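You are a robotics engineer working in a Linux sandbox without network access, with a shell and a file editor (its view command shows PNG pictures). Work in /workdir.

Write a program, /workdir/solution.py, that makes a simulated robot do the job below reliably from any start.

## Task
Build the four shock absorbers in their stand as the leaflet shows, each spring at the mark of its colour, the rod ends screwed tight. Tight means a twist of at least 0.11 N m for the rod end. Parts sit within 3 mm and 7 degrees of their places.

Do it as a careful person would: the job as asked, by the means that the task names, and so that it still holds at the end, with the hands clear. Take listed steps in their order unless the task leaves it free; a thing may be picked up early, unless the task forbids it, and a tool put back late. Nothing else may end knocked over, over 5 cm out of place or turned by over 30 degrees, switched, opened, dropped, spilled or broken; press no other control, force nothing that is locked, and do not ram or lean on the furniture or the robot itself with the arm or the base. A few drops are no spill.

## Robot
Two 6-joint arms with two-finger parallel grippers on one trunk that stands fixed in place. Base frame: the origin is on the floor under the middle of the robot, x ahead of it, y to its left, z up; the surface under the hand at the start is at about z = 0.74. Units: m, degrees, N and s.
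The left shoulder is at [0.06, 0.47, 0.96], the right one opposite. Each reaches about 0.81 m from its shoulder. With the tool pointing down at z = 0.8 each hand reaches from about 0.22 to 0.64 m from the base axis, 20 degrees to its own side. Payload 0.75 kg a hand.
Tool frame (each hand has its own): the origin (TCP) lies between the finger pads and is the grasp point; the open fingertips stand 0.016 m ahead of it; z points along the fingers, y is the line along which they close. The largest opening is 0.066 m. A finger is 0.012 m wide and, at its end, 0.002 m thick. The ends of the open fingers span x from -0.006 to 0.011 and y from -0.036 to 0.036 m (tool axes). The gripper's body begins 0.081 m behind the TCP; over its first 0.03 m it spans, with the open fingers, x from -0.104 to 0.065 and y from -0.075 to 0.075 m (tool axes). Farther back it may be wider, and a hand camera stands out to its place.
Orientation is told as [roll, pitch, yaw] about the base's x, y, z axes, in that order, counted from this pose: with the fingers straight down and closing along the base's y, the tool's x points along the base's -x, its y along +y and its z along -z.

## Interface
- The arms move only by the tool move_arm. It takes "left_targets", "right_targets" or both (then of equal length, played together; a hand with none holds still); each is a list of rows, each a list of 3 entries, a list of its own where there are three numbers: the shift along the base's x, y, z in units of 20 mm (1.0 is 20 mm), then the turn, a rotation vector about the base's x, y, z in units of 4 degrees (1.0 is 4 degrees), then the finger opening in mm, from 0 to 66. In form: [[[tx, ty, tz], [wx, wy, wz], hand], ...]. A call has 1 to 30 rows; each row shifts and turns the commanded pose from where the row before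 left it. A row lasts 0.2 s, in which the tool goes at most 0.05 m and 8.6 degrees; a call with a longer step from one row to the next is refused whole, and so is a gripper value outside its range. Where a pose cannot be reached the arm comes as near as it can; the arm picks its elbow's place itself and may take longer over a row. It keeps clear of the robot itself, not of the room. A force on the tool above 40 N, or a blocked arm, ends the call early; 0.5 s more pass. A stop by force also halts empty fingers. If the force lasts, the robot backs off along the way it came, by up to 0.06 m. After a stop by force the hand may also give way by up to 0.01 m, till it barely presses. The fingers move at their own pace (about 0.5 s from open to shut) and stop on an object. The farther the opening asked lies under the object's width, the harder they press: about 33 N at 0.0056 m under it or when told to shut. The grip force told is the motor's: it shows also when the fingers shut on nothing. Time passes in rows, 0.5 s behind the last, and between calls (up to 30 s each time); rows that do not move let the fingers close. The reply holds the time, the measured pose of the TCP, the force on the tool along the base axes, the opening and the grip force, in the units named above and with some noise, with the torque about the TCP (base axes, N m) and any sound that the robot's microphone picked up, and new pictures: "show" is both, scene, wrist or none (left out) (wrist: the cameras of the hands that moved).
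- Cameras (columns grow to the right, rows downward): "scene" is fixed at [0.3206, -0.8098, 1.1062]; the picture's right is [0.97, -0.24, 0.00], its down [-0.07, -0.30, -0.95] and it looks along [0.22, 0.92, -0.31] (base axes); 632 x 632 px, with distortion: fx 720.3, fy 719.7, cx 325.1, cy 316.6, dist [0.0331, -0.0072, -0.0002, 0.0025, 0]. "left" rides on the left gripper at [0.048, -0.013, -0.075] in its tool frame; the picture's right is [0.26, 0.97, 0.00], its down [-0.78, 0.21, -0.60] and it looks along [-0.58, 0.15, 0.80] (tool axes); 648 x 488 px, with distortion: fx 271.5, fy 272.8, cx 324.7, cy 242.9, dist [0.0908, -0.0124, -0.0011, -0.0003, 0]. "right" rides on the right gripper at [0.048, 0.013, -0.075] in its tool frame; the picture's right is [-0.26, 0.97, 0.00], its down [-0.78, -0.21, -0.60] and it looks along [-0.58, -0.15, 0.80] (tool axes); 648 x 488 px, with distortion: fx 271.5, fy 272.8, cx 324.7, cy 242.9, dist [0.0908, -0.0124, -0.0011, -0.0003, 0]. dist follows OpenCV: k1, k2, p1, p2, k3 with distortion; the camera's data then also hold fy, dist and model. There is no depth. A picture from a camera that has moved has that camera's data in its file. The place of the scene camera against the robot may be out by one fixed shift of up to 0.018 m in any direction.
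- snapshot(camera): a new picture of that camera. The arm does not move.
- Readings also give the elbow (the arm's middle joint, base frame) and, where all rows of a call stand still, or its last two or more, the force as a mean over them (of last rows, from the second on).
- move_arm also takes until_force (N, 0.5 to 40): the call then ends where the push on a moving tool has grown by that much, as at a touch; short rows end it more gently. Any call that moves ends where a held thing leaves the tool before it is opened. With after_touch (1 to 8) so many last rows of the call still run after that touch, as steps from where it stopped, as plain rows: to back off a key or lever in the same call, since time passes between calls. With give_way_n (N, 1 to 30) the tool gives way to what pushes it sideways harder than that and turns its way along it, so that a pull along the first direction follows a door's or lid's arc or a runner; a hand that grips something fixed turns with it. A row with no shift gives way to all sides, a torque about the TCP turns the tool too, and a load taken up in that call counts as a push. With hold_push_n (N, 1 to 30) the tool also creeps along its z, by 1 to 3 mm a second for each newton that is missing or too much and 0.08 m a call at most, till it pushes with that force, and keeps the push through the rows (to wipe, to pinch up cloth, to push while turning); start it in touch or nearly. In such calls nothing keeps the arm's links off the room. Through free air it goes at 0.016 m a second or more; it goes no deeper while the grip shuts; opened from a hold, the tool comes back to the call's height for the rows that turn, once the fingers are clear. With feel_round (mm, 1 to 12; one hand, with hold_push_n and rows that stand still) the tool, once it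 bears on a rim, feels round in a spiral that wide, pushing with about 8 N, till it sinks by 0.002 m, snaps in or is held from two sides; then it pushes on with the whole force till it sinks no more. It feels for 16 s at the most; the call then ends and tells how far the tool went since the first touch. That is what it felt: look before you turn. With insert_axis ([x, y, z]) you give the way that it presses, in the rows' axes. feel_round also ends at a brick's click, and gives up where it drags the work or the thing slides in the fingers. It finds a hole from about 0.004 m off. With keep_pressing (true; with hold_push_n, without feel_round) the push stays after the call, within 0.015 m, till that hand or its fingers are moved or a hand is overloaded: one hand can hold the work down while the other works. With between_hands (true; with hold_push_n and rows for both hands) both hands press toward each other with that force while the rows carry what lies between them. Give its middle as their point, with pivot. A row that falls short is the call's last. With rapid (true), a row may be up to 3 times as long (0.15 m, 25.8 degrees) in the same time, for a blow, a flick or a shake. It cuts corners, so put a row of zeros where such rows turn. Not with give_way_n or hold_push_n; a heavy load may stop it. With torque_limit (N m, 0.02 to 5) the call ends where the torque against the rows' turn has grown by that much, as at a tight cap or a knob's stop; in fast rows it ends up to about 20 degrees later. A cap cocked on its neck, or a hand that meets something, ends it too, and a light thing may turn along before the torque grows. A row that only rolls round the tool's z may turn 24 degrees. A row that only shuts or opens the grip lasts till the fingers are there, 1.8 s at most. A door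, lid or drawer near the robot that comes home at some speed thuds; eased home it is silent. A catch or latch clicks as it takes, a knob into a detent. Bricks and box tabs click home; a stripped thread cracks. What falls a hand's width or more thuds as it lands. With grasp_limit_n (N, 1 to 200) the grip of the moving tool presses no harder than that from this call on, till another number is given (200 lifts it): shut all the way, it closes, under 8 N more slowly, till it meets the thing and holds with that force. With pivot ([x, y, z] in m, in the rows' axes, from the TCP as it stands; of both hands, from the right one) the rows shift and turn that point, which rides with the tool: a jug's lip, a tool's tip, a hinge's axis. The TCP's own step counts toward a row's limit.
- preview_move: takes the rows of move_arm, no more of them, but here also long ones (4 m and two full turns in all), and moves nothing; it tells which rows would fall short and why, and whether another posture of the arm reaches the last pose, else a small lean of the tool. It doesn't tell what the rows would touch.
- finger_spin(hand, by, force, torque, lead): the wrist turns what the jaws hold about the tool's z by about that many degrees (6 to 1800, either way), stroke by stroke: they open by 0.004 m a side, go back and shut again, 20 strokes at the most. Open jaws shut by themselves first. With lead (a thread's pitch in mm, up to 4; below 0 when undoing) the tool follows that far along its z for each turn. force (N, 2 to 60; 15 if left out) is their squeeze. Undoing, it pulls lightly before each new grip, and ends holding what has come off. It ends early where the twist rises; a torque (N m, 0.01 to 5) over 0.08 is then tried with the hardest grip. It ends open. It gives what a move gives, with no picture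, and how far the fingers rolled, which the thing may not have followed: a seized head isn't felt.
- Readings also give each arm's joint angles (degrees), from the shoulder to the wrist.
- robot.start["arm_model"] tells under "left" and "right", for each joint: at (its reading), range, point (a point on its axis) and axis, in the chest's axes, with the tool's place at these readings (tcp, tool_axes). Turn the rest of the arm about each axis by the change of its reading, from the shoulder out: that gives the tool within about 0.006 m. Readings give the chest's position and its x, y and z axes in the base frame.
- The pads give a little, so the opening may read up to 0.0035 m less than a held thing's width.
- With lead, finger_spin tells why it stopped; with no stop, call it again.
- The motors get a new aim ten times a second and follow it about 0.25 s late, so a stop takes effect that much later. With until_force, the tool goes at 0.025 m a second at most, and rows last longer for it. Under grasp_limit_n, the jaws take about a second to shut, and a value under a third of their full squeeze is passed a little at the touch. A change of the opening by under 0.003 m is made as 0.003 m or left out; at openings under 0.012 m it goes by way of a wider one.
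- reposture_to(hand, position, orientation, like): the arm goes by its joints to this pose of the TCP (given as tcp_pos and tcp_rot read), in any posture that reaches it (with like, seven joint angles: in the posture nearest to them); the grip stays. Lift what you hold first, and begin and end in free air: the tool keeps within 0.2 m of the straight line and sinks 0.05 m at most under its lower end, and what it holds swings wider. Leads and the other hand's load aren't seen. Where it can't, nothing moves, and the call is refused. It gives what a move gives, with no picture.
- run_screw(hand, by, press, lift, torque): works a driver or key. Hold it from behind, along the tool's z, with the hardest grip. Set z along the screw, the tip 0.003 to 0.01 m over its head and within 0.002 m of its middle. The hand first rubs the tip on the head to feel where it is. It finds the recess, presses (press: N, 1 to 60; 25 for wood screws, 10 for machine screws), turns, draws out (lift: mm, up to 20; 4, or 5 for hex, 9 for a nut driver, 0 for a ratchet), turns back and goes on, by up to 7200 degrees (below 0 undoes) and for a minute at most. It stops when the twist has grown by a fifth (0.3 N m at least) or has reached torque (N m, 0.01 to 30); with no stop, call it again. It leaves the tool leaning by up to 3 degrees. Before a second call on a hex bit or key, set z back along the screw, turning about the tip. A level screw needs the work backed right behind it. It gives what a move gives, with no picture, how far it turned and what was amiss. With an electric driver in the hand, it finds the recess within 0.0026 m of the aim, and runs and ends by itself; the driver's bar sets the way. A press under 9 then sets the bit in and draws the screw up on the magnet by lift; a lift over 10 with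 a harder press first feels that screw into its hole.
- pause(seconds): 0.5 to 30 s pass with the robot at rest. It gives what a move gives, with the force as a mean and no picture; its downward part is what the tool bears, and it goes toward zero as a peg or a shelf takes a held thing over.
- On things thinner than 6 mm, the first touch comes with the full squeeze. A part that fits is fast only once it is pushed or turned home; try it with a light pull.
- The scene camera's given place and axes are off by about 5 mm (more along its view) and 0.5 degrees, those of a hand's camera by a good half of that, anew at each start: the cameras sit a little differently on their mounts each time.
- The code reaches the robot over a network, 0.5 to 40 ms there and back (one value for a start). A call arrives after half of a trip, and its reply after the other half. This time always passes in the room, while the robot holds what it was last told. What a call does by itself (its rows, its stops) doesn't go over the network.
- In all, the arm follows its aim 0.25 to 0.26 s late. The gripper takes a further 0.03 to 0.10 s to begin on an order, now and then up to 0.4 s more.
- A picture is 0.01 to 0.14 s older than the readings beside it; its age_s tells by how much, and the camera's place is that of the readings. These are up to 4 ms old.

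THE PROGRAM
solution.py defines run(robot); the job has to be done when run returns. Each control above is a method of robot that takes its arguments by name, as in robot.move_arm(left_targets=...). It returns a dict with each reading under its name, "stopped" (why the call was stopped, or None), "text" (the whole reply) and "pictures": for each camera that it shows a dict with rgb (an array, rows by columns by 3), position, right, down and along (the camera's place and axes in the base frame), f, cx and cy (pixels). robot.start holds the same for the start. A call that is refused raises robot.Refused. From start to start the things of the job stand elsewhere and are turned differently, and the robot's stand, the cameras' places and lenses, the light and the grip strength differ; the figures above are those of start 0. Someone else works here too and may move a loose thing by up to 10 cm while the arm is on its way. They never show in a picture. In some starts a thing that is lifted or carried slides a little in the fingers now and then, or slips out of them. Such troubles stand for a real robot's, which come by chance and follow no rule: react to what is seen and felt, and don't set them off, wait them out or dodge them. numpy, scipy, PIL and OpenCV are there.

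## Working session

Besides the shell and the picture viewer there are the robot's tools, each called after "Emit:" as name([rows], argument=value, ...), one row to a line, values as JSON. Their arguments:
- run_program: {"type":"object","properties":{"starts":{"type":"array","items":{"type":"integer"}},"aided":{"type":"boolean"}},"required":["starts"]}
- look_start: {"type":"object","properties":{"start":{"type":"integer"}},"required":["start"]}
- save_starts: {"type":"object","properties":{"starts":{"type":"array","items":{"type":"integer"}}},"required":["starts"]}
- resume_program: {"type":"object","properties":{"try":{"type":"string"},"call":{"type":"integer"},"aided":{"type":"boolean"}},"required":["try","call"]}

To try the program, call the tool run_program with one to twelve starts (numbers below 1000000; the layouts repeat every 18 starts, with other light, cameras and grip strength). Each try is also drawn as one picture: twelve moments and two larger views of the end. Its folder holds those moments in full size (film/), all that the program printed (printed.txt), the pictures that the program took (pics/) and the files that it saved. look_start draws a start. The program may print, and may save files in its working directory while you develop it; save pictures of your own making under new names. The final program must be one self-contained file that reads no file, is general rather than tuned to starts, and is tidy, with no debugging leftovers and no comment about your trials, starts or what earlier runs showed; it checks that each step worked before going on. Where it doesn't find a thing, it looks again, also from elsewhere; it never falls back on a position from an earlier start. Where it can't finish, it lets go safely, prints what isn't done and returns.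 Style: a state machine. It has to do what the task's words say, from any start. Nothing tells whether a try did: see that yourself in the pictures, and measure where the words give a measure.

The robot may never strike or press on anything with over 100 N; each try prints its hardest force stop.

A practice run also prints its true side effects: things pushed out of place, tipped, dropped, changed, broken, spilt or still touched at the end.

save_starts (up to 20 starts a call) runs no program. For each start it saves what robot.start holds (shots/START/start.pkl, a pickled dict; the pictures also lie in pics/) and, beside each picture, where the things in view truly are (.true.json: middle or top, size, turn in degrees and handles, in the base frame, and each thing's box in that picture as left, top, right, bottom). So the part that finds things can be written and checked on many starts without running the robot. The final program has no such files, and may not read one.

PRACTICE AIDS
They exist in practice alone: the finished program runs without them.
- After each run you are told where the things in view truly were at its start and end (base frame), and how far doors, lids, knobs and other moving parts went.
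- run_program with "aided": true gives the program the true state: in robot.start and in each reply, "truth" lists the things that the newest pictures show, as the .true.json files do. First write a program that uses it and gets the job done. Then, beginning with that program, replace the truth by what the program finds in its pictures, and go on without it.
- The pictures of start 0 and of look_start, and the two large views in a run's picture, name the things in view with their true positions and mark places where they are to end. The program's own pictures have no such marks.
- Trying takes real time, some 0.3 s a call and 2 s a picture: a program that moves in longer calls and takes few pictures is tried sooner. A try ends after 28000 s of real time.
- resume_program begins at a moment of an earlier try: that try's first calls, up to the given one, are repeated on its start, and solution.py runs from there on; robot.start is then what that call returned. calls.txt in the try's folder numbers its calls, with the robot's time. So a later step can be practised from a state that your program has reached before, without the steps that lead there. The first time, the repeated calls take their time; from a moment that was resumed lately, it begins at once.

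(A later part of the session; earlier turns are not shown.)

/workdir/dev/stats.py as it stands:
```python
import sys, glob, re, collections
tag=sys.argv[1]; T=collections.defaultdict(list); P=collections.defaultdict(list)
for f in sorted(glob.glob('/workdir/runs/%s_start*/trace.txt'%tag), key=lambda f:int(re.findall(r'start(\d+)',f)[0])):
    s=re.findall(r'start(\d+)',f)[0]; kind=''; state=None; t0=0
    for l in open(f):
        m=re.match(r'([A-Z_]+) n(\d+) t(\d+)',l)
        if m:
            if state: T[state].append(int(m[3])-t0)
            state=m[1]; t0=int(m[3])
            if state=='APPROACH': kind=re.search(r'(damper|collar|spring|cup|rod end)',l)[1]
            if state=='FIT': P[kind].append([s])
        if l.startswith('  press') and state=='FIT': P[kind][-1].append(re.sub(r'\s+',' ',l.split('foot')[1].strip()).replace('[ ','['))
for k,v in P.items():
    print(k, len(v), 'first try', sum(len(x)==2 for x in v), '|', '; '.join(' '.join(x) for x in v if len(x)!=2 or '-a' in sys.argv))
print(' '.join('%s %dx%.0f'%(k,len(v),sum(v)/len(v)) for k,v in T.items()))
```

```bash
cd /workdir && rm -rf /tmp/src_039 && cp -r src /tmp/src_039
```

```text
(no output)
```

Emit:
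run_program(starts=[186,188,189,192,195,197,182,191,194,184,185,196], aided=true)

```text
start 186: the program ran to its end; ended at 2281 s after 1315 calls; force stops 0; side effects: none; picture: runs/039_start186/film.png
truly, at the start (base frame, m): shock damper middle [0.489, 0.146, 0.766], turned -90.0 degrees; preload collar middle [0.583, -0.061, 0.753], turned -73.0 degrees; coil spring middle [0.552, -0.124, 0.778], turned -90.0 degrees; spring cup middle [0.578, 0.125, 0.756], turned 165.0 degrees; shock damper middle [0.489, 0.194, 0.766], turned -90.0 degrees; preload collar middle [0.359, 0.104, 0.753], turned 102.0 degrees; coil spring middle [0.578, -0.16, 0.778], turned -84.0 degrees; spring cup middle [0.346, -0.084, 0.756], turned -60.0 degrees; shock damper middle [0.489, 0.242, 0.766], turned -90.0 degrees; preload collar middle [0.402, 0.248, 0.753], turned 173.0 degrees; coil spring middle [0.552, -0.22, 0.778], turned -90.0 degrees; spring cup middle [0.639, -0.232, 0.75], turned 69.0 degrees; shock damper middle [0.489, 0.29, 0.766], turned -90.0 degrees; preload collar middle [0.372, 0.29, 0.753], turned -90.0 degrees; coil spring middle [0.589, -0.364, 0.769], turned -113.0 degrees; spring cup middle [0.533, -0.33, 0.747], turned -179.0 degrees
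truly, at the end (base frame, m): shock damper middle [0.487, 0.083, 0.811], turned -95.0 degrees; preload collar middle [0.485, -0.06, 0.785], turned -1.0 degrees; coil spring middle [0.487, 0.084, 0.819], turned -145.0 degrees; spring cup middle [0.486, -0.012, 0.849], turned -125.0 degrees; shock damper middle [0.485, -0.06, 0.811], turned -94.0 degrees; preload collar middle [0.487, 0.084, 0.785], turned 35.0 degrees; coil spring middle [0.486, 0.036, 0.819], turned -105.0 degrees; spring cup middle [0.485, -0.06, 0.849], turned 5.0 degrees; shock damper middle [0.486, -0.012, 0.811], turned -93.0 degrees; preload collar middle [0.486, 0.035, 0.785], turned 175.0 degrees; coil spring middle [0.485, -0.061, 0.819], turned -110.0 degrees; spring cup middle [0.487, 0.084, 0.849], turned 53.0 degrees; shock damper middle [0.487, 0.035, 0.811], turned -94.0 degrees; preload collar middle [0.486, -0.012, 0.785], turned -13.0 degrees; coil spring middle [0.486, -0.012, 0.819], turned -145.0 degrees; spring cup middle [0.486, 0.035, 0.849], turned 35.0 degrees
t2281 cpu103 [5, 5, 5, 5] tight 4 FIT:the cup would not go on; INSPECT:the rod end does not stay in its seat; slid[-1.  0.]

start 188: the program ran to its end; ended at 1747 s after 1032 calls; force stops 0; side effects: none; picture: runs/039_start188/film.png
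truly, at the start (base frame, m): shock damper middle [0.489, 0.146, 0.766], turned -90.0 degrees; preload collar middle [0.566, 0.002, 0.753], turned -111.0 degrees; coil spring middle [0.51, -0.124, 0.778], turned -9.0 degrees; spring cup middle [0.37, 0.043, 0.756], turned -24.0 degrees; shock damper middle [0.489, 0.194, 0.766], turned -90.0 degrees; preload collar middle [0.362, 0.088, 0.753], turned 91.0 degrees; coil spring middle [0.583, -0.18, 0.778], turned -38.0 degrees; spring cup middle [0.565, -0.075, 0.756], turned 25.0 degrees; shock damper middle [0.489, 0.242, 0.766], turned -90.0 degrees; preload collar middle [0.372, 0.242, 0.753], turned -90.0 degrees; coil spring middle [0.583, -0.226, 0.778], turned -153.0 degrees; spring cup middle [0.444, -0.219, 0.756], turned 57.0 degrees; shock damper middle [0.489, 0.29, 0.766], turned -90.0 degrees; preload collar middle [0.372, 0.29, 0.753], turned -90.0 degrees; coil spring middle [0.523, -0.249, 0.778], turned -127.0 degrees; spring cup middle [0.524, -0.359, 0.747], turned -104.0 degrees
truly, at the end (base frame, m): shock damper middle [0.488, 0.083, 0.811], turned -93.0 degrees; preload collar middle [0.567, 0.001, 0.753], turned -97.0 degrees; coil spring middle [0.51, -0.124, 0.778], turned -9.0 degrees; spring cup middle [0.484, -0.061, 0.849], turned -82.0 degrees; shock damper middle [0.485, -0.061, 0.811], turned -93.0 degrees; preload collar middle [0.485, -0.061, 0.785], turned 4.0 degrees; coil spring middle [0.486, 0.035, 0.819], turned -89.0 degrees; spring cup middle [0.565, -0.075, 0.756], turned 25.0 degrees; shock damper middle [0.486, -0.013, 0.811], turned -94.0 degrees; preload collar middle [0.486, 0.035, 0.785], turned -90.0 degrees; coil spring middle [0.485, -0.013, 0.819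], turned -153.0 degrees; spring cup middle [0.486, 0.035, 0.849], turned 53.0 degrees; shock damper middle [0.487, 0.035, 0.811], turned -94.0 degrees; preload collar middle [0.485, -0.013, 0.785], turned -15.0 degrees; coil spring middle [0.484, -0.061, 0.819], turned -115.0 degrees; spring cup middle [0.485, -0.013, 0.849], turned -51.0 degrees
t1747 cpu92 [5, 5, 5, 1] tight 3 CARRY:the held part can't be brought to its place; CARRY:the held part can't be brought to its place; CARRY:the held part can't be brought to its place; CARRY:the held part can't be brought to its place; CHOOSE:the collar could not be reached; CHOOSE:the collar could not be reached; CHOOSE:the collar could not be reached; slid[-1. -0.]

start 189: the program ran to its end; ended at 2028 s after 1192 calls; force stops 0; side effects: none; picture: runs/039_start189/film.png
truly, at the start (base frame, m): shock damper middle [0.489, 0.146, 0.766], turned -90.0 degrees; preload collar middle [0.39, -0.092, 0.753], turned -174.0 degrees; coil spring middle [0.572, -0.044, 0.778], turned 38.0 degrees; spring cup middle [0.352, -0.05, 0.756], turned -169.0 degrees; shock damper middle [0.489, 0.194, 0.766], turned -90.0 degrees; preload collar middle [0.374, 0.021, 0.753], turned 27.0 degrees; coil spring middle [0.573, -0.147, 0.778], turned 75.0 degrees; spring cup middle [0.461, -0.156, 0.756], turned -6.0 degrees; shock damper middle [0.489, 0.242, 0.766], turned -90.0 degrees; preload collar middle [0.372, 0.242, 0.753], turned -90.0 degrees; coil spring middle [0.595, -0.222, 0.778], turned 84.0 degrees; spring cup middle [0.472, -0.22, 0.756], turned -90.0 degrees; shock damper middle [0.489, 0.29, 0.766], turned -90.0 degrees; preload collar middle [0.372, 0.29, 0.753], turned -90.0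 degrees; coil spring middle [0.526, -0.33, 0.751], turned -180.0 degrees; spring cup middle [0.344, -0.345, 0.747], turned -27.0 degrees
truly, at the end (base frame, m): shock damper middle [0.488, 0.083, 0.811], turned -97.0 degrees; preload collar middle [0.488, 0.083, 0.785], turned -130.0 degrees; coil spring middle [0.488, 0.083, 0.819], turned -84.0 degrees; spring cup middle [0.486, 0.035, 0.849], turned -59.0 degrees; shock damper middle [0.481, -0.061, 0.811], turned -96.0 degrees; preload collar middle [0.481, -0.061, 0.785], turned 42.0 degrees; coil spring middle [0.486, 0.035, 0.819], turned 26.0 degrees; spring cup middle [0.488, 0.082, 0.849], turned -62.0 degrees; shock damper middle [0.486, 0.035, 0.811], turned -95.0 degrees; preload collar middle [0.486, 0.035, 0.785], turned -89.0 degrees; coil spring middle [0.481, -0.061, 0.819], turned 84.0 degrees; spring cup middle [0.484, -0.013, 0.849], turned 143.0 degrees; shock damper middle [0.484, -0.013, 0.811], turned -96.0 degrees; preload collar middle [0.484, -0.013, 0.785], turned -17.0 degrees; coil spring middle [0.483, -0.013, 0.819], turned -101.0 degrees; spring cup middle [0.481, -0.061, 0.849], turned 2.0 degrees
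t2028 cpu94 [5, 5, 5, 5] tight 4 APPROACH:the spring could not be reached; CHOOSE:the spring could not be reached; slid[-2. -0.]; slid[-2.  0.]

start 192: the program ran to its end; ended at 1921 s after 1142 calls; force stops 0; side effects: none; picture: runs/039_start192/film.png
truly, at the start (base frame, m): shock damper middle [0.439, 0.196, 0.766], turned -90.0 degrees; preload collar middle [0.307, -0.09, 0.753], turned -32.0 degrees; coil spring middle [0.529, 0.006, 0.778], turned 16.0 degrees; spring cup middle [0.298, -0.012, 0.756], turned 67.0 degrees; shock damper middle [0.439, 0.244, 0.766], turned -90.0 degrees; preload collar middle [0.314, 0.153, 0.753], turned 51.0 degrees; coil spring middle [0.495, -0.096, 0.778], turned -113.0 degrees; spring cup middle [0.441, -0.098, 0.756], turned 83.0 degrees; shock damper middle [0.439, 0.292, 0.766], turned -90.0 degrees; preload collar middle [0.339, 0.299, 0.753], turned -100.0 degrees; coil spring middle [0.502, -0.17, 0.778], turned -90.0 degrees; spring cup middle [0.542, -0.173, 0.756], turned -19.0 degrees; shock damper middle [0.439, 0.34, 0.766], turned -90.0 degrees; preload collar middle [0.322, 0.34, 0.753], turned -90.0 degrees; coil spring middle [0.472, -0.209, 0.778], turned 1.0 degrees; spring cup middle [0.332, -0.223, 0.756], turned -14.0 degrees
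truly, at the end (base frame, m): shock damper middle [0.437, 0.037, 0.811], turned -94.0 degrees; preload collar middle [0.437, 0.133, 0.785], turned -41.0 degrees; coil spring middle [0.437, 0.133, 0.819], turned 105.0 degrees; spring cup middle [0.437, 0.037, 0.849], turned -18.0 degrees; shock damper middle [0.436, -0.011, 0.811], turned -94.0 degrees; preload collar middle [0.436, -0.011, 0.785], turned -1.0 degrees; coil spring middle [0.437, 0.085, 0.819], turned -103.0 degrees; spring cup middle [0.436, -0.011, 0.849], turned 104.0 degrees; shock damper middle [0.437, 0.085, 0.811], turned -94.0 degrees; preload collar middle [0.437, 0.084, 0.785], turned -170.0 degrees; coil spring middle [0.437, 0.037, 0.819], turned -92.0 degrees; spring cup middle [0.438, 0.133, 0.849], turned 55.0 degrees; shock damper middle [0.438, 0.133, 0.811], turned -93.0 degrees; preload collar middle [0.437, 0.037, 0.785], turned 2.0 degrees; coil spring middle [0.436, -0.011, 0.819], turned -66.0 degrees; spring cup middle [0.437, 0.085, 0.849], turned 178.0 degrees
t1921 cpu96 [5, 5, 5, 5] tight 4

start 195: the program ran to its end; ended at 2011 s after 1223 calls; force stops 0; side effects: none; picture: runs/039_start195/film.png
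truly, at the start (base frame, m): shock damper middle [0.439, 0.146, 0.766], turned -90.0 degrees; preload collar middle [0.302, 0.034, 0.753], turned 55.0 degrees; coil spring middle [0.538, -0.131, 0.778], turned 164.0 degrees; spring cup middle [0.363, 0.056, 0.756], turned 118.0 degrees; shock damper middle [0.439, 0.194, 0.766], turned -90.0 degrees; preload collar middle [0.526, 0.186, 0.753], turned 110.0 degrees; coil spring middle [0.454, -0.157, 0.778], turned 176.0 degrees; spring cup middle [0.302, -0.142, 0.756], turned -68.0 degrees; shock damper middle [0.439, 0.242, 0.766], turned -90.0 degrees; preload collar middle [0.322, 0.242, 0.753], turned -90.0 degrees; coil spring middle [0.485, -0.231, 0.778], turned -40.0 degrees; spring cup middle [0.381, -0.218, 0.756], turned 45.0 degrees; shock damper middle [0.439, 0.29, 0.766], turned -90.0 degrees; preload collar middle [0.322, 0.29, 0.753], turned -90.0 degrees; coil spring middle [0.559, -0.25, 0.778], turned 173.0 degrees; spring cup middle [0.556, -0.308, 0.747], turned 145.0 degrees
truly, at the end (base frame, m): shock damper middle [0.442, 0.084, 0.811], turned -96.0 degrees; preload collar middle [0.429, -0.059, 0.785], turned -23.0 degrees; coil spring middle [0.437, 0.037, 0.819], turned 164.0 degrees; spring cup middle [0.442, 0.084, 0.849], turned 0.0 degrees; shock damper middle [0.429, -0.059, 0.811], turned -99.0 degrees; preload collar middle [0.442, 0.084, 0.785], turned 48.0 degrees; coil spring middle [0.442, 0.085, 0.819], turned 122.0 degrees; spring cup middle [0.433, -0.011, 0.849], turned 120.0 degrees; shock damper middle [0.438, 0.036, 0.811], turned -99.0 degrees; preload collar middle [0.438, 0.036, 0.785], turned -168.0 degrees; coil spring middle [0.433, -0.011, 0.819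], turned 36.0 degrees; spring cup middle [0.438, 0.036, 0.849], turned 32.0 degrees; shock damper middle [0.434, -0.011, 0.811], turned -97.0 degrees; preload collar middle [0.433, -0.011, 0.785], turned -3.0 degrees; coil spring middle [0.429, -0.059, 0.819], turned -174.0 degrees; spring cup middle [0.429, -0.059, 0.849], turned -157.0 degrees
t2011 cpu104 [5, 5, 5, 5] tight 4 APPROACH:the spring could not be reached; CHOOSE:the spring could not be reached; slid[-2.  2.]

start 197: the program ran to its end; ended at 2050 s after 1242 calls; force stops 0; side effects: none; picture: runs/039_start197/film.png
truly, at the start (base frame, m): shock damper middle [0.489, 0.146, 0.766], turned -90.0 degrees; preload collar middle [0.388, -0.043, 0.753], turned 144.0 degrees; coil spring middle [0.589, -0.082, 0.778], turned 171.0 degrees; spring cup middle [0.391, 0.186, 0.756], turned -79.0 degrees; shock damper middle [0.489, 0.194, 0.766], turned -90.0 degrees; preload collar middle [0.592, 0.115, 0.753], turned 165.0 degrees; coil spring middle [0.536, -0.137, 0.778], turned 75.0 degrees; spring cup middle [0.353, -0.127, 0.756], turned 48.0 degrees; shock damper middle [0.489, 0.242, 0.766], turned -90.0 degrees; preload collar middle [0.372, 0.242, 0.753], turned -90.0 degrees; coil spring middle [0.515, -0.226, 0.778], turned -77.0 degrees; spring cup middle [0.611, -0.227, 0.756], turned -88.0 degrees; shock damper middle [0.489, 0.29, 0.766], turned -90.0 degrees; preload collar middle [0.372, 0.29, 0.753], turned -90.0 degrees; coil spring middle [0.64, -0.325, 0.769], turned 91.0 degrees; spring cup middle [0.349, -0.272, 0.756], turned 127.0 degrees
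truly, at the end (base frame, m): shock damper middle [0.49, 0.083, 0.811], turned -96.0 degrees; preload collar middle [0.485, -0.06, 0.785], turned -155.0 degrees; coil spring middle [0.49, 0.084, 0.819], turned 96.0 degrees; spring cup middle [0.487, -0.012, 0.849], turned 177.0 degrees; shock damper middle [0.485, -0.06, 0.811], turned -94.0 degrees; preload collar middle [0.488, 0.035, 0.785], turned -127.0 degrees; coil spring middle [0.488, 0.036, 0.819], turned 16.0 degrees; spring cup middle [0.489, 0.036, 0.849], turned 86.0 degrees; shock damper middle [0.489, 0.035, 0.811], turned -93.0 degrees; preload collar middle [0.49, 0.083, 0.785], turned -167.0 degrees; coil spring middle [0.486, -0.013, 0.819], turned -85.0 degrees; spring cup middle [0.49, 0.084, 0.849], turned -104.0 degrees; shock damper middle [0.487, -0.012, 0.811], turned -95.0 degrees; preload collar middle [0.486, -0.013, 0.785], turned -15.0 degrees; coil spring middle [0.484, -0.06, 0.819], turned 73.0 degrees; spring cup middle [0.484, -0.06, 0.849], turned -28.0 degrees
t2050 cpu77 [5, 5, 5, 5] tight 4 slid[-1.  0.]; slid[1. 0.]

start 182: the program ran to its end; ended at 2002 s after 1198 calls; force stops 0; side effects: none; picture: runs/039_start182/film.png
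truly, at the start (base frame, m): shock damper middle [0.439, 0.146, 0.766], turned -90.0 degrees; preload collar middle [0.308, 0.012, 0.753], turned 11.0 degrees; coil spring middle [0.515, -0.042, 0.778], turned -107.0 degrees; spring cup middle [0.327, -0.094, 0.756], turned 4.0 degrees; shock damper middle [0.439, 0.194, 0.766], turned -90.0 degrees; preload collar middle [0.327, 0.116, 0.753], turned 14.0 degrees; coil spring middle [0.523, -0.102, 0.778], turned 124.0 degrees; spring cup middle [0.33, -0.135, 0.756], turned 120.0 degrees; shock damper middle [0.439, 0.242, 0.766], turned -90.0 degrees; preload collar middle [0.358, 0.246, 0.753], turned -42.0 degrees; coil spring middle [0.462, -0.21, 0.778], turned -129.0 degrees; spring cup middle [0.384, -0.225, 0.756], turned 57.0 degrees; shock damper middle [0.439, 0.29, 0.766], turned -90.0 degrees; preload collar middle [0.291, 0.271, 0.753], turned 79.0 degrees; coil spring middle [0.455, -0.314, 0.769], turned 5.0 degrees; spring cup middle [0.562, -0.314, 0.747], turned -42.0 degrees
truly, at the end (base frame, m): shock damper middle [0.437, -0.012, 0.811], turned -92.0 degrees; preload collar middle [0.437, 0.083, 0.785], turned -12.0 degrees; coil spring middle [0.438, 0.084, 0.819], turned 155.0 degrees; spring cup middle [0.438, 0.036, 0.849], turned -36.0 degrees; shock damper middle [0.437, -0.06, 0.811], turned -93.0 degrees; preload collar middle [0.437, -0.061, 0.785], turned -51.0 degrees; coil spring middle [0.437, 0.035, 0.819], turned 52.0 degrees; spring cup middle [0.438, 0.084, 0.849], turned 66.0 degrees; shock damper middle [0.437, 0.035, 0.811], turned -94.0 degrees; preload collar middle [0.437, -0.013, 0.785], turned -100.0 degrees; coil spring middle [0.437, -0.061, 0.819],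 turned -112.0 degrees; spring cup middle [0.437, -0.061, 0.849], turned -141.0 degrees; shock damper middle [0.438, 0.083, 0.811], turned -93.0 degrees; preload collar middle [0.437, 0.035, 0.785], turned -24.0 degrees; coil spring middle [0.437, -0.013, 0.819], turned 25.0 degrees; spring cup middle [0.437, -0.013, 0.849], turned -97.0 degrees
t2002 cpu85 [5, 5, 5, 5] tight 4

start 191: the program ran to its end; ended at 2296 s after 1347 calls; force stops 0; side effects: none; picture: runs/039_start191/film.png
truly, at the start (base frame, m): shock damper middle [0.439, 0.146, 0.766], turned -90.0 degrees; preload collar middle [0.302, 0.063, 0.753], turned 141.0 degrees; coil spring middle [0.523, -0.15, 0.778], turned 162.0 degrees; spring cup middle [0.536, 0.029, 0.756], turned -35.0 degrees; shock damper middle [0.439, 0.194, 0.766], turned -90.0 degrees; preload collar middle [0.353, -0.023, 0.753], turned 54.0 degrees; coil spring middle [0.453, -0.171, 0.778], turned -136.0 degrees; spring cup middle [0.392, -0.172, 0.756], turned -120.0 degrees; shock damper middle [0.439, 0.242, 0.766], turned -90.0 degrees; preload collar middle [0.322, 0.242, 0.753], turned -90.0 degrees; coil spring middle [0.502, -0.22, 0.778], turned -90.0 degrees; spring cup middle [0.547, -0.221, 0.756], turned -94.0 degrees; shock damper middle [0.439, 0.29, 0.766], turned -90.0 degrees; preload collar middle [0.295, 0.286, 0.753], turned 19.0 degrees; coil spring middle [0.415, -0.362, 0.769], turned -37.0 degrees; spring cup middle [0.328, -0.313, 0.747], turned 27.0 degrees
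truly, at the end (base frame, m): shock damper middle [0.437, -0.013, 0.811], turned -94.0 degrees; preload collar middle [0.438, 0.083, 0.785], turned 130.0 degrees; coil spring middle [0.438, 0.084, 0.819], turned 51.0 degrees; spring cup middle [0.438, 0.083, 0.849], turned 40.0 degrees; shock damper middle [0.437, -0.061, 0.811], turned -92.0 degrees; preload collar middle [0.436, -0.061, 0.785], turned 154.0 degrees; coil spring middle [0.437, 0.035, 0.819], turned -137.0 degrees; spring cup middle [0.437, -0.061, 0.849], turned 88.0 degrees; shock damper middle [0.437, 0.035, 0.811], turned -94.0 degrees; preload collar middle [0.437, 0.035, 0.785], turned -179.0 degrees; coil spring middle [0.436, -0.061, 0.819], turned -138.0 degrees; spring cup middle [0.437, 0.035, 0.849], turned -96.0 degrees; shock damper middle [0.438, 0.083, 0.811], turned -94.0 degrees; preload collar middle [0.437, -0.012, 0.785], turned 112.0 degrees; coil spring middle [0.437, -0.012, 0.819], turned -90.0 degrees; spring cup middle [0.437, -0.012, 0.849], turned 60.0 degrees
t2296 cpu130 [5, 5, 5, 5] tight 4 INSPECT:the rod end does not stay in its seat

start 194: the program ran to its end; ended at 2198 s after 1222 calls; force stops 0; side effects: none; picture: runs/039_start194/film.png
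truly, at the start (base frame, m): shock damper middle [0.489, 0.146, 0.766], turned -90.0 degrees; preload collar middle [0.578, -0.003, 0.753], turned 4.0 degrees; coil spring middle [0.574, -0.056, 0.778], turned 22.0 degrees; spring cup middle [0.402, 0.061, 0.756], turned 31.0 degrees; shock damper middle [0.489, 0.194, 0.766], turned -90.0 degrees; preload collar middle [0.359, 0.123, 0.753], turned 149.0 degrees; coil spring middle [0.531, -0.121, 0.778], turned 17.0 degrees; spring cup middle [0.577, -0.137, 0.756], turned -130.0 degrees; shock damper middle [0.489, 0.242, 0.766], turned -90.0 degrees; preload collar middle [0.392, 0.24, 0.753], turned -23.0 degrees; coil spring middle [0.571, -0.239, 0.778], turned -72.0 degrees; spring cup middle [0.343, -0.215, 0.756], turned 85.0 degrees; shock damper middle [0.489, 0.29, 0.766], turned -90.0 degrees; preload collar middle [0.372, 0.29, 0.753], turned -90.0 degrees; coil spring middle [0.621, -0.269, 0.778], turned -135.0 degrees; spring cup middle [0.425, -0.258, 0.756], turned -23.0 degrees
truly, at the end (base frame, m): shock damper middle [0.487, 0.083, 0.811], turned -94.0 degrees; preload collar middle [0.488, 0.035, 0.785], turned 26.0 degrees; coil spring middle [0.487, 0.083, 0.819], turned -50.0 degrees; spring cup middle [0.486, -0.061, 0.849], turned -3.0 degrees; shock damper middle [0.487, -0.061, 0.811], turned -94.0 degrees; preload collar middle [0.486, -0.061, 0.785], turned 177.0 degrees; coil spring middle [0.487, 0.036, 0.819], turned -38.0 degrees; spring cup middle [0.487, 0.083, 0.849], turned 110.0 degrees; shock damper middle [0.487, -0.013, 0.811], turned -93.0 degrees; preload collar middle [0.487, 0.083, 0.785], turned -141.0 degrees; coil spring middle [0.486, -0.061, 0.819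], turned -84.0 degrees; spring cup middle [0.487, -0.013, 0.849], turned 86.0 degrees; shock damper middle [0.488, 0.035, 0.811], turned -90.0 degrees; preload collar middle [0.487, -0.013, 0.785], turned -15.0 degrees; coil spring middle [0.487, -0.013, 0.819], turned -145.0 degrees; spring cup middle [0.487, 0.036, 0.849], turned -165.0 degrees
t2198 cpu144 [5, 5, 4, 5] tight 3 APPROACH:the rod end was not where it had been seen; APPROACH:the rod end could not be reached; CARRY:the held part can't be brought to its place; CARRY:the held part can't be brought to its place; CARRY:the held part can't be brought to its place; CARRY:the held part can't be brought to its place; APPROACH:the rod end could not be reached; CARRY:the held part can't be brought to its place; CARRY:

start 184: the program ran to its end; ended at 1987 s after 1184 calls; force stops 0; side effects: none; picture: runs/039_start184/film.png
truly, at the start (base frame, m): shock damper middle [0.489, 0.146, 0.766], turned -90.0 degrees; preload collar middle [0.352, -0.105, 0.753], turned 174.0 degrees; coil spring middle [0.575, -0.104, 0.778], turned -73.0 degrees; spring cup middle [0.406, -0.087, 0.756], turned -71.0 degrees; shock damper middle [0.489, 0.194, 0.766], turned -90.0 degrees; preload collar middle [0.365, 0.091, 0.753], turned -39.0 degrees; coil spring middle [0.552, -0.172, 0.778], turned -90.0 degrees; spring cup middle [0.579, 0.102, 0.756], turned -54.0 degrees; shock damper middle [0.489, 0.242, 0.766], turned -90.0 degrees; preload collar middle [0.372, 0.242, 0.753], turned -90.0 degrees; coil spring middle [0.606, -0.242, 0.778], turned -135.0 degrees; spring cup middle [0.472, -0.22, 0.756], turned -90.0 degrees; shock damper middle [0.489, 0.29, 0.766], turned -90.0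 degrees; preload collar middle [0.372, 0.29, 0.753], turned -90.0 degrees; coil spring middle [0.516, -0.277, 0.778], turned -149.0 degrees; spring cup middle [0.437, -0.284, 0.756], turned -47.0 degrees
truly, at the end (base frame, m): shock damper middle [0.489, 0.083, 0.811], turned -96.0 degrees; preload collar middle [0.483, -0.061, 0.785], turned -106.0 degrees; coil spring middle [0.489, 0.083, 0.819], turned -131.0 degrees; spring cup middle [0.485, -0.013, 0.849], turned -78.0 degrees; shock damper middle [0.483, -0.061, 0.811], turned -94.0 degrees; preload collar middle [0.489, 0.083, 0.785], turned -129.0 degrees; coil spring middle [0.487, 0.036, 0.819], turned -148.0 degrees; spring cup middle [0.488, 0.083, 0.849], turned 42.0 degrees; shock damper middle [0.485, -0.013, 0.811], turned -94.0 degrees; preload collar middle [0.487, 0.035, 0.785], turned -90.0 degrees; coil spring middle [0.485, -0.013, 0.819], turned 172.0 degrees; spring cup middle [0.483, -0.061, 0.849], turned -142.0 degrees; shock damper middle [0.487, 0.035, 0.811], turned -95.0 degrees; preload collar middle [0.485, -0.013, 0.785], turned -15.0 degrees; coil spring middle [0.483, -0.061, 0.819], turned 168.0 degrees; spring cup middle [0.487, 0.035, 0.849], turned -101.0 degrees
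t1988 cpu75 [5, 5, 5, 5] tight 4 slid[-2.  1.]

start 185: the program ran to its end; ended at 2166 s after 1257 calls; force stops 0; side effects: none; picture: runs/039_start185/film.png
truly, at the start (base frame, m): shock damper middle [0.489, 0.146, 0.766], turned -90.0 degrees; preload collar middle [0.347, 0.011, 0.753], turned 39.0 degrees; coil spring middle [0.555, -0.007, 0.778], turned 174.0 degrees; spring cup middle [0.369, 0.075, 0.756], turned 42.0 degrees; shock damper middle [0.489, 0.194, 0.766], turned -90.0 degrees; preload collar middle [0.372, 0.194, 0.753], turned -90.0 degrees; coil spring middle [0.521, -0.145, 0.778], turned 30.0 degrees; spring cup middle [0.355, -0.053, 0.756], turned -42.0 degrees; shock damper middle [0.489, 0.242, 0.766], turned -90.0 degrees; preload collar middle [0.368, 0.281, 0.753], turned -87.0 degrees; coil spring middle [0.552, -0.22, 0.778], turned -90.0 degrees; spring cup middle [0.427, -0.246, 0.756], turned 126.0 degrees; shock damper middle [0.489, 0.29, 0.766], turned -90.0 degrees; preload collar middle [0.576, 0.257, 0.753], turned -65.0 degrees; coil spring middle [0.552, -0.268, 0.778], turned -90.0 degrees; spring cup middle [0.543, -0.355, 0.747], turned 20.0 degrees
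truly, at the end (base frame, m): shock damper middle [0.488, 0.083, 0.811], turned -96.0 degrees; preload collar middle [0.484, -0.061, 0.785], turned -28.0 degrees; coil spring middle [0.487, 0.035, 0.819], turned -4.0 degrees; spring cup middle [0.484, -0.061, 0.849], turned -39.0 degrees; shock damper middle [0.484, -0.061, 0.811], turned -95.0 degrees; preload collar middle [0.486, 0.035, 0.785], turned -158.0 degrees; coil spring middle [0.487, 0.083, 0.819], turned -42.0 degrees; spring cup middle [0.485, -0.013, 0.849], turned 35.0 degrees; shock damper middle [0.485, -0.013, 0.811], turned -96.0 degrees; preload collar middle [0.485, -0.013, 0.785], turned -24.0 degrees; coil spring middle [0.485, -0.013, 0.819], turned -87.0 degrees; spring cup middle [0.488, 0.083, 0.849], turned -6.0 degrees; shock damper middle [0.487, 0.035, 0.811], turned -95.0 degrees; preload collar middle [0.488, 0.082, 0.785], turned -124.0 degrees; coil spring middle [0.484, -0.061, 0.819], turned -151.0 degrees; spring cup middle [0.487, 0.035, 0.849], turned -19.0 degrees
t2166 cpu121 [5, 5, 5, 5] tight 4 slid[-2. -0.]

start 196: the program ran to its end; ended at 2084 s after 1186 calls; force stops 0; side effects: none; picture: runs/039_start196/film.png
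truly, at the start (base frame, m): shock damper middle [0.489, 0.196, 0.766], turned -90.0 degrees; preload collar middle [0.575, 0.183, 0.753], turned -110.0 degrees; coil spring middle [0.552, -0.074, 0.778], turned -90.0 degrees; spring cup middle [0.399, -0.028, 0.756], turned 47.0 degrees; shock damper middle [0.489, 0.244, 0.766], turned -90.0 degrees; preload collar middle [0.403, 0.136, 0.753], turned 27.0 degrees; coil spring middle [0.542, -0.14, 0.778], turned 90.0 degrees; spring cup middle [0.415, 0.092, 0.756], turned -69.0 degrees; shock damper middle [0.489, 0.292, 0.766], turned -90.0 degrees; preload collar middle [0.372, 0.292, 0.753], turned -90.0 degrees; coil spring middle [0.552, -0.192, 0.778], turned -73.0 degrees; spring cup middle [0.472, -0.17, 0.756], turned -90.0 degrees; shock damper middle [0.489, 0.34, 0.766], turned -90.0 degrees; preload collar middle [0.372, 0.34, 0.753], turned -90.0 degrees; coil spring middle [0.51, -0.321, 0.769], turned -138.0 degrees; spring cup middle [0.431, -0.358, 0.747], turned 45.0 degrees
truly, at the end (base frame, m): shock damper middle [0.487, 0.133, 0.811], turned -93.0 degrees; preload collar middle [0.486, 0.038, 0.785], turned 0.0 degrees; coil spring middle [0.487, 0.133, 0.819], turned -83.0 degrees; spring cup middle [0.487, 0.085, 0.849], turned 72.0 degrees; shock damper middle [0.486, -0.011, 0.811], turned -92.0 degrees; preload collar middle [0.487, 0.133, 0.785], turned 30.0 degrees; coil spring middle [0.487, 0.086, 0.819], turned 40.0 degrees; spring cup middle [0.486, -0.011, 0.849], turned -98.0 degrees; shock damper middle [0.487, 0.037, 0.811], turned -92.0 degrees; preload collar middle [0.487, 0.085, 0.785], turned -119.0 degrees; coil spring middle [0.486, 0.038, 0.819], turned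 -141.0 degrees; spring cup middle [0.486, 0.038, 0.849], turned -95.0 degrees; shock damper middle [0.487, 0.085, 0.811], turned -94.0 degrees; preload collar middle [0.486, -0.011, 0.785], turned -13.0 degrees; coil spring middle [0.486, -0.011, 0.819], turned 172.0 degrees; spring cup middle [0.488, 0.133, 0.849], turned 9.0 degrees
t2084 cpu128 [5, 5, 5, 4] tight 3 slid[-4.  2.]; slid[-1. -1.]; FIT:stopped in row 3 (right hand): the held thing left; CHOOSE:the rod end could not be reached; CHOOSE:the rod end could not be reached; CHOOSE:the rod end could not be reached; slid[-1.  0.]; slid[3. 0.]
```

```bash
cd /workdir; python dev/stats.py 039 | tail -30; grep -n -A75 -m1 'collar slot 72' runs/039_start188/trace.txt | cut -c1-170
```

```text
damper 48 first try 35 | 182 [1. -1. 17.8] [1. -0.6 9.3]; 188 [1.5 -0.5 17.5] [1. 0.2 9.2]; 189 [2.9 -0.5 17.6] [1.3 0.8 9.2]; 191 [1.5 -1.9 20. ] [1.9 0.2 19.8] [1.8 -0.7 20.1] [1.4 -0.2 17.4] [1.1 -2.7 20.3] [1.4 -1.6 20.2] [3.3 0.7 8.4]; 191 [1.7 -2. 19.6] [1.5 -0.1 19.7] [1.9 -0.5 19.8] [2. -0.6 19.8] [1.6 -3.3 19.7] [0.4 -0.9 19.6] [3.5 0.8 8.9]; 192 [2. -1.7 18.8] [0.5 0.1 9.1]; 192 [1.1 -1.6 20.4] [-1.3 -0.2 8.8]; 194 [1.6 -0.9 18. ] [1.1 -0.4 9.2]; 194 [1.8 -0.5 17.8] [0.4 0.1 9. ]; 194 [1.8 -0.1 17.5] [0.4 0.5 9.3]; 194 [1.3 -0.8 18.2] [1.6 -0.2 17.9] [0.7 0.3 9.4]; 196 [0.8 -0.5 17.5] [1.4 0.8 9.3]; 196 [2.6 -0.8 17.2] [2.4 0.1 17.3] [1.9 0.6 9.5]
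collar 47 first try 47 | 
spring 47 first try 46 | 196 [0.8 0.7 72.5] [1.3 4.1 72.9] [1. -1.1 72.4] [-2.5 2.2 40.9]
cup 48 first try 46 | 186 [-0.1 1.5 110.4] [-0.3 4.3 110.2] [-0.7 -0.8 92.5]; 196 [1.4 1.1 115.3] [1.2 3.3 114.6] [1. -0.9 113.7] [-1.1 0.9 92.8]
rod end 48 first try 46 | 196 [0.7 0.7 116.1] [1.4 2.6 116.3] [0.4 -1.2 111.8]; 196
CALIBRATE 12x49 SURVEY 27x40 CHOOSE 324x0 APPROACH 259x9 PICK 253x14 CARRY 263x7 FIT 238x24 INSPECT 106x4 SET_DOWN 13x15 SCREW 45x129 TIGHTEN 45x61 RECOVER 14x11 PUT_BACK 3x10
```

View /workdir/runs/039_start195/film.png

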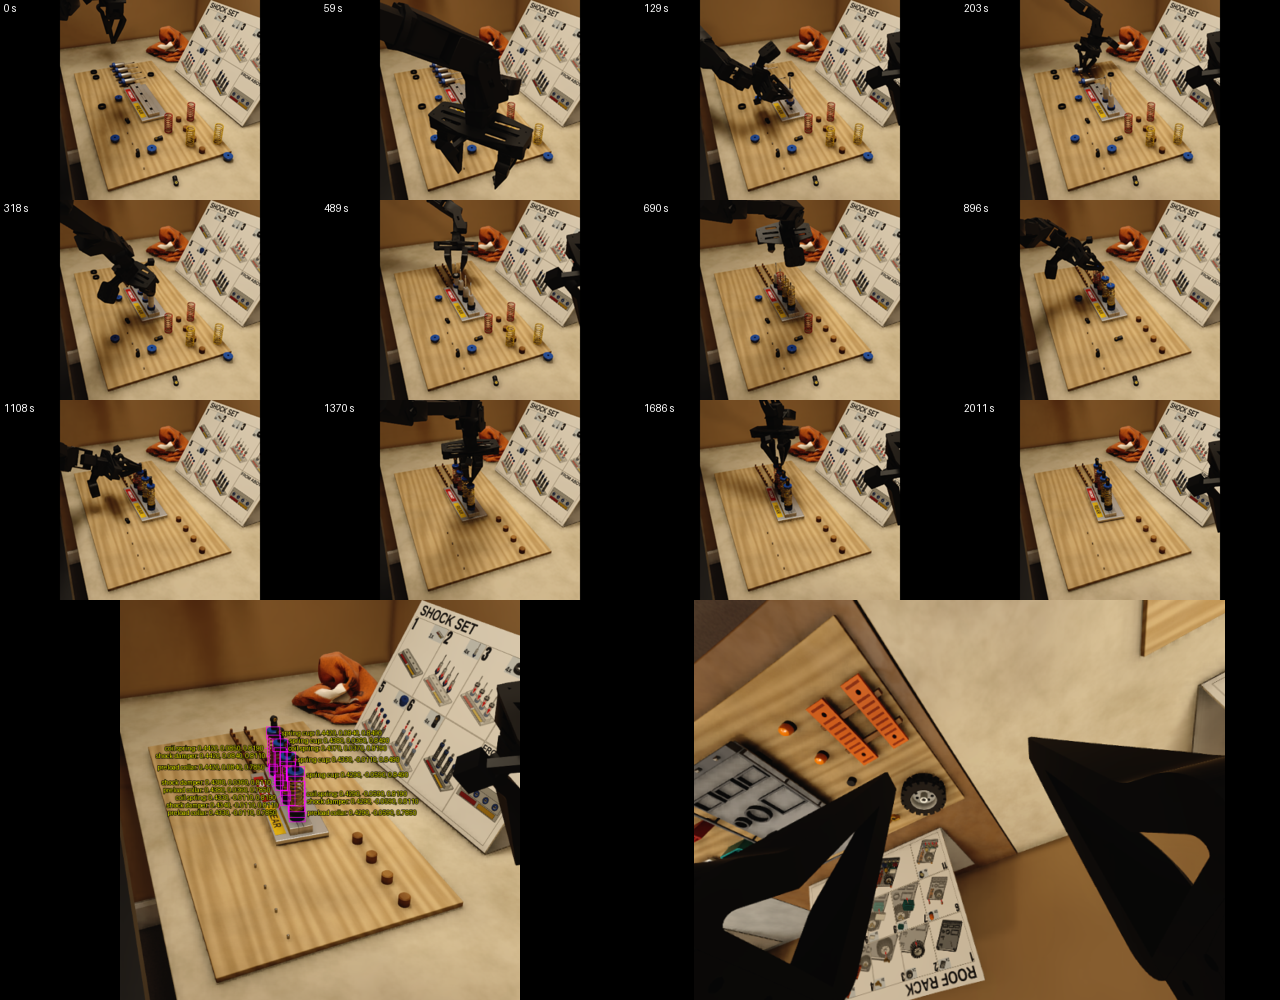

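```bash
cd /workdir && grep -n 'APPROACH\|SETBACK\|SURVEY' runs/039_start188/trace.txt | sed -n 1,24p | cut -c1-150; n=$(grep -n -m1 'SETBACK' runs/039_start188/trace.txt | cut -d: -f1); sed -n "$((n-22)),$((n+40))p" runs/039_start188/trace.txt | cut -c1-170
```

```text
13:SURVEY n14 t50
17:APPROACH n30 t92 left collar slot -72 cost 1.3 at [78. -9.  5.] t0 pick 33u put 33u -> [-100.  160.    0.]
23:  SETBACK the held part can't be brought to its place
27:  SETBACK the held part can't be brought to its place
31:  SETBACK the held part can't be brought to its place
35:  SETBACK the held part can't be brought to its place
39:SURVEY n65 t176
43:APPROACH n70 t192 left damper slot -72 cost 4.2 at [-38. 183.  17.] t90 pick 27a put 64u
56:APPROACH n98 t242 left damper slot -24 cost 2.6 at [-39. 231.  17.] t90 pick 18a put 72u
72:APPROACH n139 t310 left damper slot 24 cost 3.1 at [-39. 279.  17.] t90 pick 26a put 64u
91:APPROACH n177 t371 left damper slot 72 cost 3.9 at [-38. 136.  17.] t90 pick 20a put 72u
106:APPROACH n201 t417 right collar slot -72 cost 2.5 at [-125.   78.    5.] t0 pick 33a put 33a
120:APPROACH n235 t480 left collar slot -24 cost 2.5 at [-115.  279.    5.] t1 pick 40a put 39a
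133:APPROACH n269 t546 left collar slot 24 cost 2.5 at [-115.  231.    5.] t1 pick 40a put 40a
145:  SETBACK the collar could not be reached
146:SURVEY n301 t598
149:  SETBACK the collar could not be reached
150:SURVEY n306 t618
153:  SETBACK the collar could not be reached
154:SURVEY n311 t639
158:APPROACH n316 t659 right spring slot -72 cost 1.3 at [  36. -260.   29.] t0 pick 33a put 33a
171:APPROACH n345 t710 right spring slot -24 cost 1.3 at [  97. -237.   29.] t0 pick 33a put 33a
184:APPROACH n375 t765 right spring slot 24 cost 1.3 at [  92. -192.   29.] t0 pick 47a put 47a
203:APPROACH n419 t847 left cup slot -72 cost 2.5 at [-117.   31.    7.] t0 pick 40a put 40a
CALIBRATE n0 t0
  sight [-19.8  21.9  -2.7]
  sight [ 0.1 -1.1 -0. ]
  sight [ 0.7  1.5 -0.2]
  sight [-0.1 -0.1  0.2]
  sight [-0.2 -0.1  0.1]
  sight [-28.3  31.8  -2.8]
  sight False
  sight [ 2.2 -1.6  1.1]
  sight [-0.2  0.4  0.5]
  sight [-0.2 -0.1  0.2]
  sight [0.2 0.  0.3]
SURVEY n14 t50
  found in 15 views (138 seeds): cu[  37 -368]1.03 co[-125   78]1.03 co[-115  231]1.03 co[-115  279]1.02 cu[ -44 -229]1.02 co[78 -9]1.01 sp[  97 -237]0.96 sp[  36 -260]0.
CHOOSE n30 t92

APPROACH n30 t92 left collar slot -72 cost 1.3 at [78. -9.  5.] t0 pick 33u put 33u -> [-100.  160.    0.]
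  track [-0.9  1.1  0.3] a0 rest0 true [ 2.1 -1.5 -0.9] t0 y-111.0
PICK n31 t108
  descend 12.1/11.3 [ 0.2 -0.7  0.5]
  held w24.3 share 1.00/55 d[-0.1 -0.1  0.7] pitch 0.1 tilt 0.1  true [ 1.5 -1.5  0.1] t0 y-111.0
CARRY n40 t122
  SETBACK the held part can't be brought to its place
RECOVER n40 t122
  sight [-0.1  0.1 -0.1]
CARRY n45 t134
  SETBACK the held part can't be brought to its place
RECOVER n45 t134
  sight [ 0.1 -0.   0.1]
CARRY n50 t145
  SETBACK the held part can't be brought to its place
RECOVER n50 t145
  sight [-0. -0.  0.]
CARRY n55 t155
  SETBACK the held part can't be brought to its place
RECOVER n55 t155
  sight [ 0. -0.  0.]
PUT_BACK n60 t165
SURVEY n65 t176
  found in 4 views (38 seeds): co[80 -9]1.03 cu[ 77 -86]0.98
CHOOSE n70 t192

APPROACH n70 t192 left damper slot -72 cost 4.2 at [-38. 183.  17.] t90 pick 27a put 64u
  track [ 0.1  0.3 -0.8] a0 rest0 true [-0.3 -0.1  1.2] t90 y-90.0
PICK n72 t202
  descend 20.0/21.4 1.1/1.4 [-1.6  0.3 -0.3]
  held w16.8 share 0.77/208 d[-0.4  0.1  0.7] pitch -0.3 tilt 90.3  true [0.1 0.4 2.1] t91 y-90.0
CARRY n82 t217
  sight [ 0.4 -0.  -0.5]
  held w16.8 share 0.71/205 d[-0.2  0.   0.5] pitch 0.7 tilt 1.1  true [0.1 0.  0.5] t0 y-89.0
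FIT n83 t223
  press 4.3 2.6' 1.7' 1.8' 2.3' 2.7' 0.6' foot [ 0.3 -0.5  9.1]
  released true [0.6 0.  0. ] t0 y-89.0
CHOOSE n98 t242

APPROACH n98 t242 left damper slot -24 cost 2.6 at [-39. 231.  17.] t90 pick 18a put 72u
  track [-0.6  0.1 -0.2] a0 rest0 true [0.5 0.1 0.4] t90 y-90.0
PICK n99 t248
  land 6 [-0.3  0.2 -0.6] trim [0.1 0.2 0.4 0.1 0.3 0.1]
  land 6 [-0.4 -0.1 -0.4] trim [0.1 0.1 0.3 0.  0.1 0.1]
  descend 20.4/21.1 0.5/0.8 [-1.6  0.3  0.4]
  held w16.5 share 0.74/211 d[ 1.5 -0.2 -0.5] pitch 0.4 tilt 90.8  true [ 1.1  0.5 -0.4] t91 y-90.0
CARRY n120 t278
```

```bash
cd /workdir && n=$(grep -n -m1 'SETBACK' runs/039_start194/trace.txt | cut -d: -f1); sed -n "$((n-4)),$((n+85))p" runs/039_start194/trace.txt | cut -c1-170
```

```text
CHOOSE n622 t1193

APPROACH n622 t1193 left rod end slot -24 cost 3.6 at [-119.  -97.    5.] t98 pick 33u put 65a
  track None 
  SETBACK the rod end was not where it had been seen
SURVEY n624 t1204
  found in 4 views (16 seeds): ro[ -69 -165]0.98 ro[-68 -37]0.91
CHOOSE n629 t1225

APPROACH n629 t1225 right rod end slot -24 cost 5.8 at [ -84. -231.    5.] t98 pick 18a put 80u
  track [ 0.2  0.9 -0.2] a2 rest1 
PICK n630 t1232
  descend 12.6/13.3 1.3/0.8 [-1.1 -0.4 -0.5]
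  held w9.5 share 1.00/41 d[-3.1  0.2  1.5] pitch 0.6 tilt 99.6  
CARRY n639 t1249
  sight False
  held w9.5 share 0.91/43 d[-3.1  0.2  1.4] pitch 0.6 tilt 97.0  
SET_DOWN n641 t1257
  press 2.6' 2.9' 1.8' 1.0' 0.5' 0.1' foot [-92.1  22.4   6.7]
CHOOSE n653 t1272

APPROACH n653 t1272 left rod end slot -24 cost 2.5 at [-104.   19.    5.] t97 pick 26u put 71a
  track [-0.7 -1.3 -0.2] a2 rest1 
PICK n656 t1284
  descend 12.6/13.2 [-0.3 -0.9  0.7]
  held w11.0 share 0.84/50 d[-0.9  0.1  0.1] pitch -0.3 tilt 95.0  
CARRY n665 t1298
  sight [0.3 0.1 0.3]
  held w11.0 share 0.85/53 d[-0.7 -0.1 -0.2] pitch -2.5 tilt 1.5  
FIT n667 t1306
  press 2.5' 2.7' 1.1' 2.6' 0.1' 0.1' foot [  1.   -2.  110.5]
  released 
CHOOSE n680 t1322

APPROACH n680 t1322 right rod end slot 24 cost 6.4 at [ -69. -165.    5.] t98 pick 18a put 80u
  track [-0.3 -0.4 -0.2] a2 rest1 
  SETBACK the rod end could not be reached
CHOOSE n683 t1337

APPROACH n683 t1337 right rod end slot 24 cost 8.7 at [ -69. -166.    5.] t99 pick 10u put 12u -> [-130.  -27.    6.]
  track [-0.3  0.2 -0.2] a3 rest1 
PICK n684 t1354
  descend 14.4/13.7 [-2.1 -1.1 -0.8]
  held w9.5 share 0.89/38 d[-2.7  0.5 -1. ] pitch -0.4 tilt 100.7  
CARRY n693 t1368
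  SETBACK the held part can't be brought to its place
RECOVER n693 t1368
  sight [ 0.   0.1 -0.1]
CARRY n698 t1379
  SETBACK the held part can't be brought to its place
RECOVER n698 t1379
  sight [0.1 0.  0. ]
CARRY n703 t1390
  SETBACK the held part can't be brought to its place
RECOVER n703 t1390
  sight [ 0.  -0.1 -0. ]
CARRY n708 t1401
  SETBACK the held part can't be brought to its place
RECOVER n708 t1401
  sight [ 0.  0. -0.]
PUT_BACK n713 t1412
SURVEY n718 t1422
  found in 3 views (12 seeds): ro[ -63 -163]0.97
CHOOSE n721 t1430

APPROACH n721 t1430 right rod end slot 24 cost 5.9 at [ -63. -163.    5.] t97 pick 18a put 79u
  track [ 0.1  0.7 -0.1] a2 rest1 
  SETBACK the rod end could not be reached
CHOOSE n722 t1435

APPROACH n722 t1435 right rod end slot 24 cost 8.6 at [ -63. -162.    5.] t98 pick 18u put 19u -> [-130.  -27.    6.]
  track [-0.6 -0.3 -0. ] a2 rest1 
PICK n723 t1450
  descend 15.1/14.3 [-0.6 -0.2 -0.9]
  held w11.0 share 0.86/42 d[-0.   0.2 -0.3] pitch -1.0 tilt 99.3  
CARRY n736 t1468
  SETBACK the held part can't be brought to its place
RECOVER n736 t1468
  sight [ 0.1  0.1 -0. ]
CARRY n741 t1480
  SETBACK the held part can't be brought to its place
RECOVER n741 t1480
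  sight [ 0. -0. -0.]
CARRY n746 t1490
  SETBACK the held part can't be brought to its place
RECOVER n746 t1490
  sight [ 0. -0. -0.]
CARRY n751 t1502
  SETBACK the held part can't be brought to its place
RECOVER n751 t1502
```

```bash
cd /workdir && n=$(grep -n -m1 'SETBACK' runs/039_start196/trace.txt | cut -d: -f1); grep -n 'SLID' runs/039_start196/trace.txt | cut -c1-120; sed -n "$((n-62)),$((n+22))p" runs/039_start196/trace.txt | cut -c1-170
```

```text
273:  held w22.5 share 0.69/64 d[-0.6  0.3  6.4] pitch 2.7 tilt 0.3 SLID true [6.1 2.4 6.3] t1 y15.0
274:  STAND SLID [-3.6  1.6] -0.1
282:  STAND SLID [-0.5 -1.4] 0.0
393:  STAND SLID [-0.7  0.2] -0.7
428:  STAND SLID [2.6 0.2] 0.1
INSPECT n598 t1153
  STAND SLID [-0.5 -1.4] 0.0
  sight [0.7 0.2 0.6]
CHOOSE n599 t1157

APPROACH n599 t1157 right rod end slot -72 cost 2.6 at [-146. -237.    5.] t97 pick 26u put 71a
  track [-0.6 -0.5 -0.4] a0 rest1 
PICK n600 t1164
  descend 12.8/13.3 [1.3 1.2 1. ]
  held w11.1 share 0.62/58 d[-0.7  0.2  1.8] pitch -1.1 tilt 97.5  
CARRY n609 t1178
  sight [-2.4  0.6  0.1]
  held w11.1 share 0.72/58 d[0.  0.3 1.8] pitch 0.5 tilt 1.8  
FIT n611 t1187
  press 2.1' 0.8' 0.2' foot [  0.7   0.7 116.1]
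  sight [-0.8  0.1 -0.1]
  held w11.1 share 0.79/57 d[-0.   0.2  1.8] pitch 0.0 tilt 0.4  
  press 1.3' 1.6' 0.1' foot [  1.4   2.6 116.3]
  sight [-0.2 -0.1 -0.1]
  held w11.1 share 0.81/57 d[-0.   0.2  1.8] pitch -0.0 tilt 0.9  
  land 6 [-0.4  0.2 -0.6] trim [0.1 0.2 0.2 0.1 0.3 0.3]
  press 2.0' 2.8' 1.4' 0.1' 0.4' foot [  0.4  -1.2 111.8]
  released 
CHOOSE n642 t1227

APPROACH n642 t1227 right rod end slot -24 cost 2.8 at [-129. -299.    5.] t100 pick 26u put 74a
  track [-6.   0.4 -3.1] a1 rest1 
PICK n644 t1235
  descend 11.7/11.4 [-0.9  0.2 -0.2]
  held w10.5 share 0.88/57 d[-0.1 -0.2 -0.2] pitch -0.5 tilt 101.3  
CARRY n653 t1249
  sight [-0.6 -0.2 -0.7]
  held w10.1 share 0.84/57 d[-0.  -0.2 -0. ] pitch -0.5 tilt 0.2  
FIT n654 t1254
  press 2.2' 2.2' 2.2' 2.4' 1.2' foot [ -0.2   0.2 109.1]
  released 
CHOOSE n666 t1269

APPROACH n666 t1269 right rod end slot 24 cost 2.9 at [ -34. -185.    5.] t97 pick 26u put 71a
  track [-11.7  -2.   -0.4] a2 rest1 
PICK n668 t1277
  land 6 [-0.5  0.2 -0.1] trim [0.  0.1 0.3 0.2 0.4 0.2]
  descend 13.4/13.1 [-0.8  0.4 -0.3]
  held w10.9 share 0.75/55 d[1.2 0.  0.9] pitch -0.8 tilt 95.9  
CARRY n679 t1294
  sight [-0.4 -0.1 -0.3]
  held w10.9 share 0.69/55 d[1.5 0.1 0.9] pitch -2.8 tilt 1.5  
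FIT n680 t1301
  press 2.1' 1.2' 2.4' 2.8' 0.1' -0.1' foot [  0.8   1.1 110.5]
  released 
CHOOSE n694 t1319

APPROACH n694 t1319 right rod end slot 72 cost 3.6 at [-138.  -88.    5.] t97 pick 18u put 79a
  track [-1.5  5.4 -0.1] a2 rest1 
PICK n695 t1325
  land 8 [-0.8 -1.3 -2.9] trim [0.  0.1 0.6 0.2 0.4 0. ]
  descend 12.6/13.6 1.4/1.0 [ 0.2 -0.2 -0.5]
  held w10.9 share 0.87/54 d[-1.3  0.4  3.3] pitch -0.6 tilt 97.2  
CARRY n717 t1356
  sight [0.3 0.2 0.7]
  held w10.9 share 0.83/54 d[-1.4  0.4  3.3] pitch 0.1 tilt 0.3  
FIT n718 t1362
  SETBACK stopped in row 3 (right hand): the held thing left the tool; the commanded pose is now the measured one
RECOVER n727 t1373
INSPECT n732 t1384
  sight [0.6 0.3 0.5]
SURVEY n733 t1388
  found in 4 views (4 seeds): ro[59 89]0.86
CHOOSE n738 t1404
  SETBACK the rod end could not be reached
SURVEY n738 t1404
  found in 4 views (4 seeds): ro[61 88]0.92
CHOOSE n742 t1423
  SETBACK the rod end could not be reached
SURVEY n742 t1423
  found in 4 views (4 seeds): ro[60 89]0.89
CHOOSE n746 t1441
  SETBACK the rod end could not be reached
SURVEY n746 t1441
  found in 4 views (4 seeds): ro[60 89]0.92
CHOOSE n750 t1461
SCREW n750 t1461
  sight [-0.4  0.6  0.2]
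  land 8 [-0.1 -0.4 -0.9] trim [0.1 0.1 0.6 0.2 0.5 0. ]
  descend 7.7/11.1 5.5/3.4 [ 0.3  0.1 -2. ]
```

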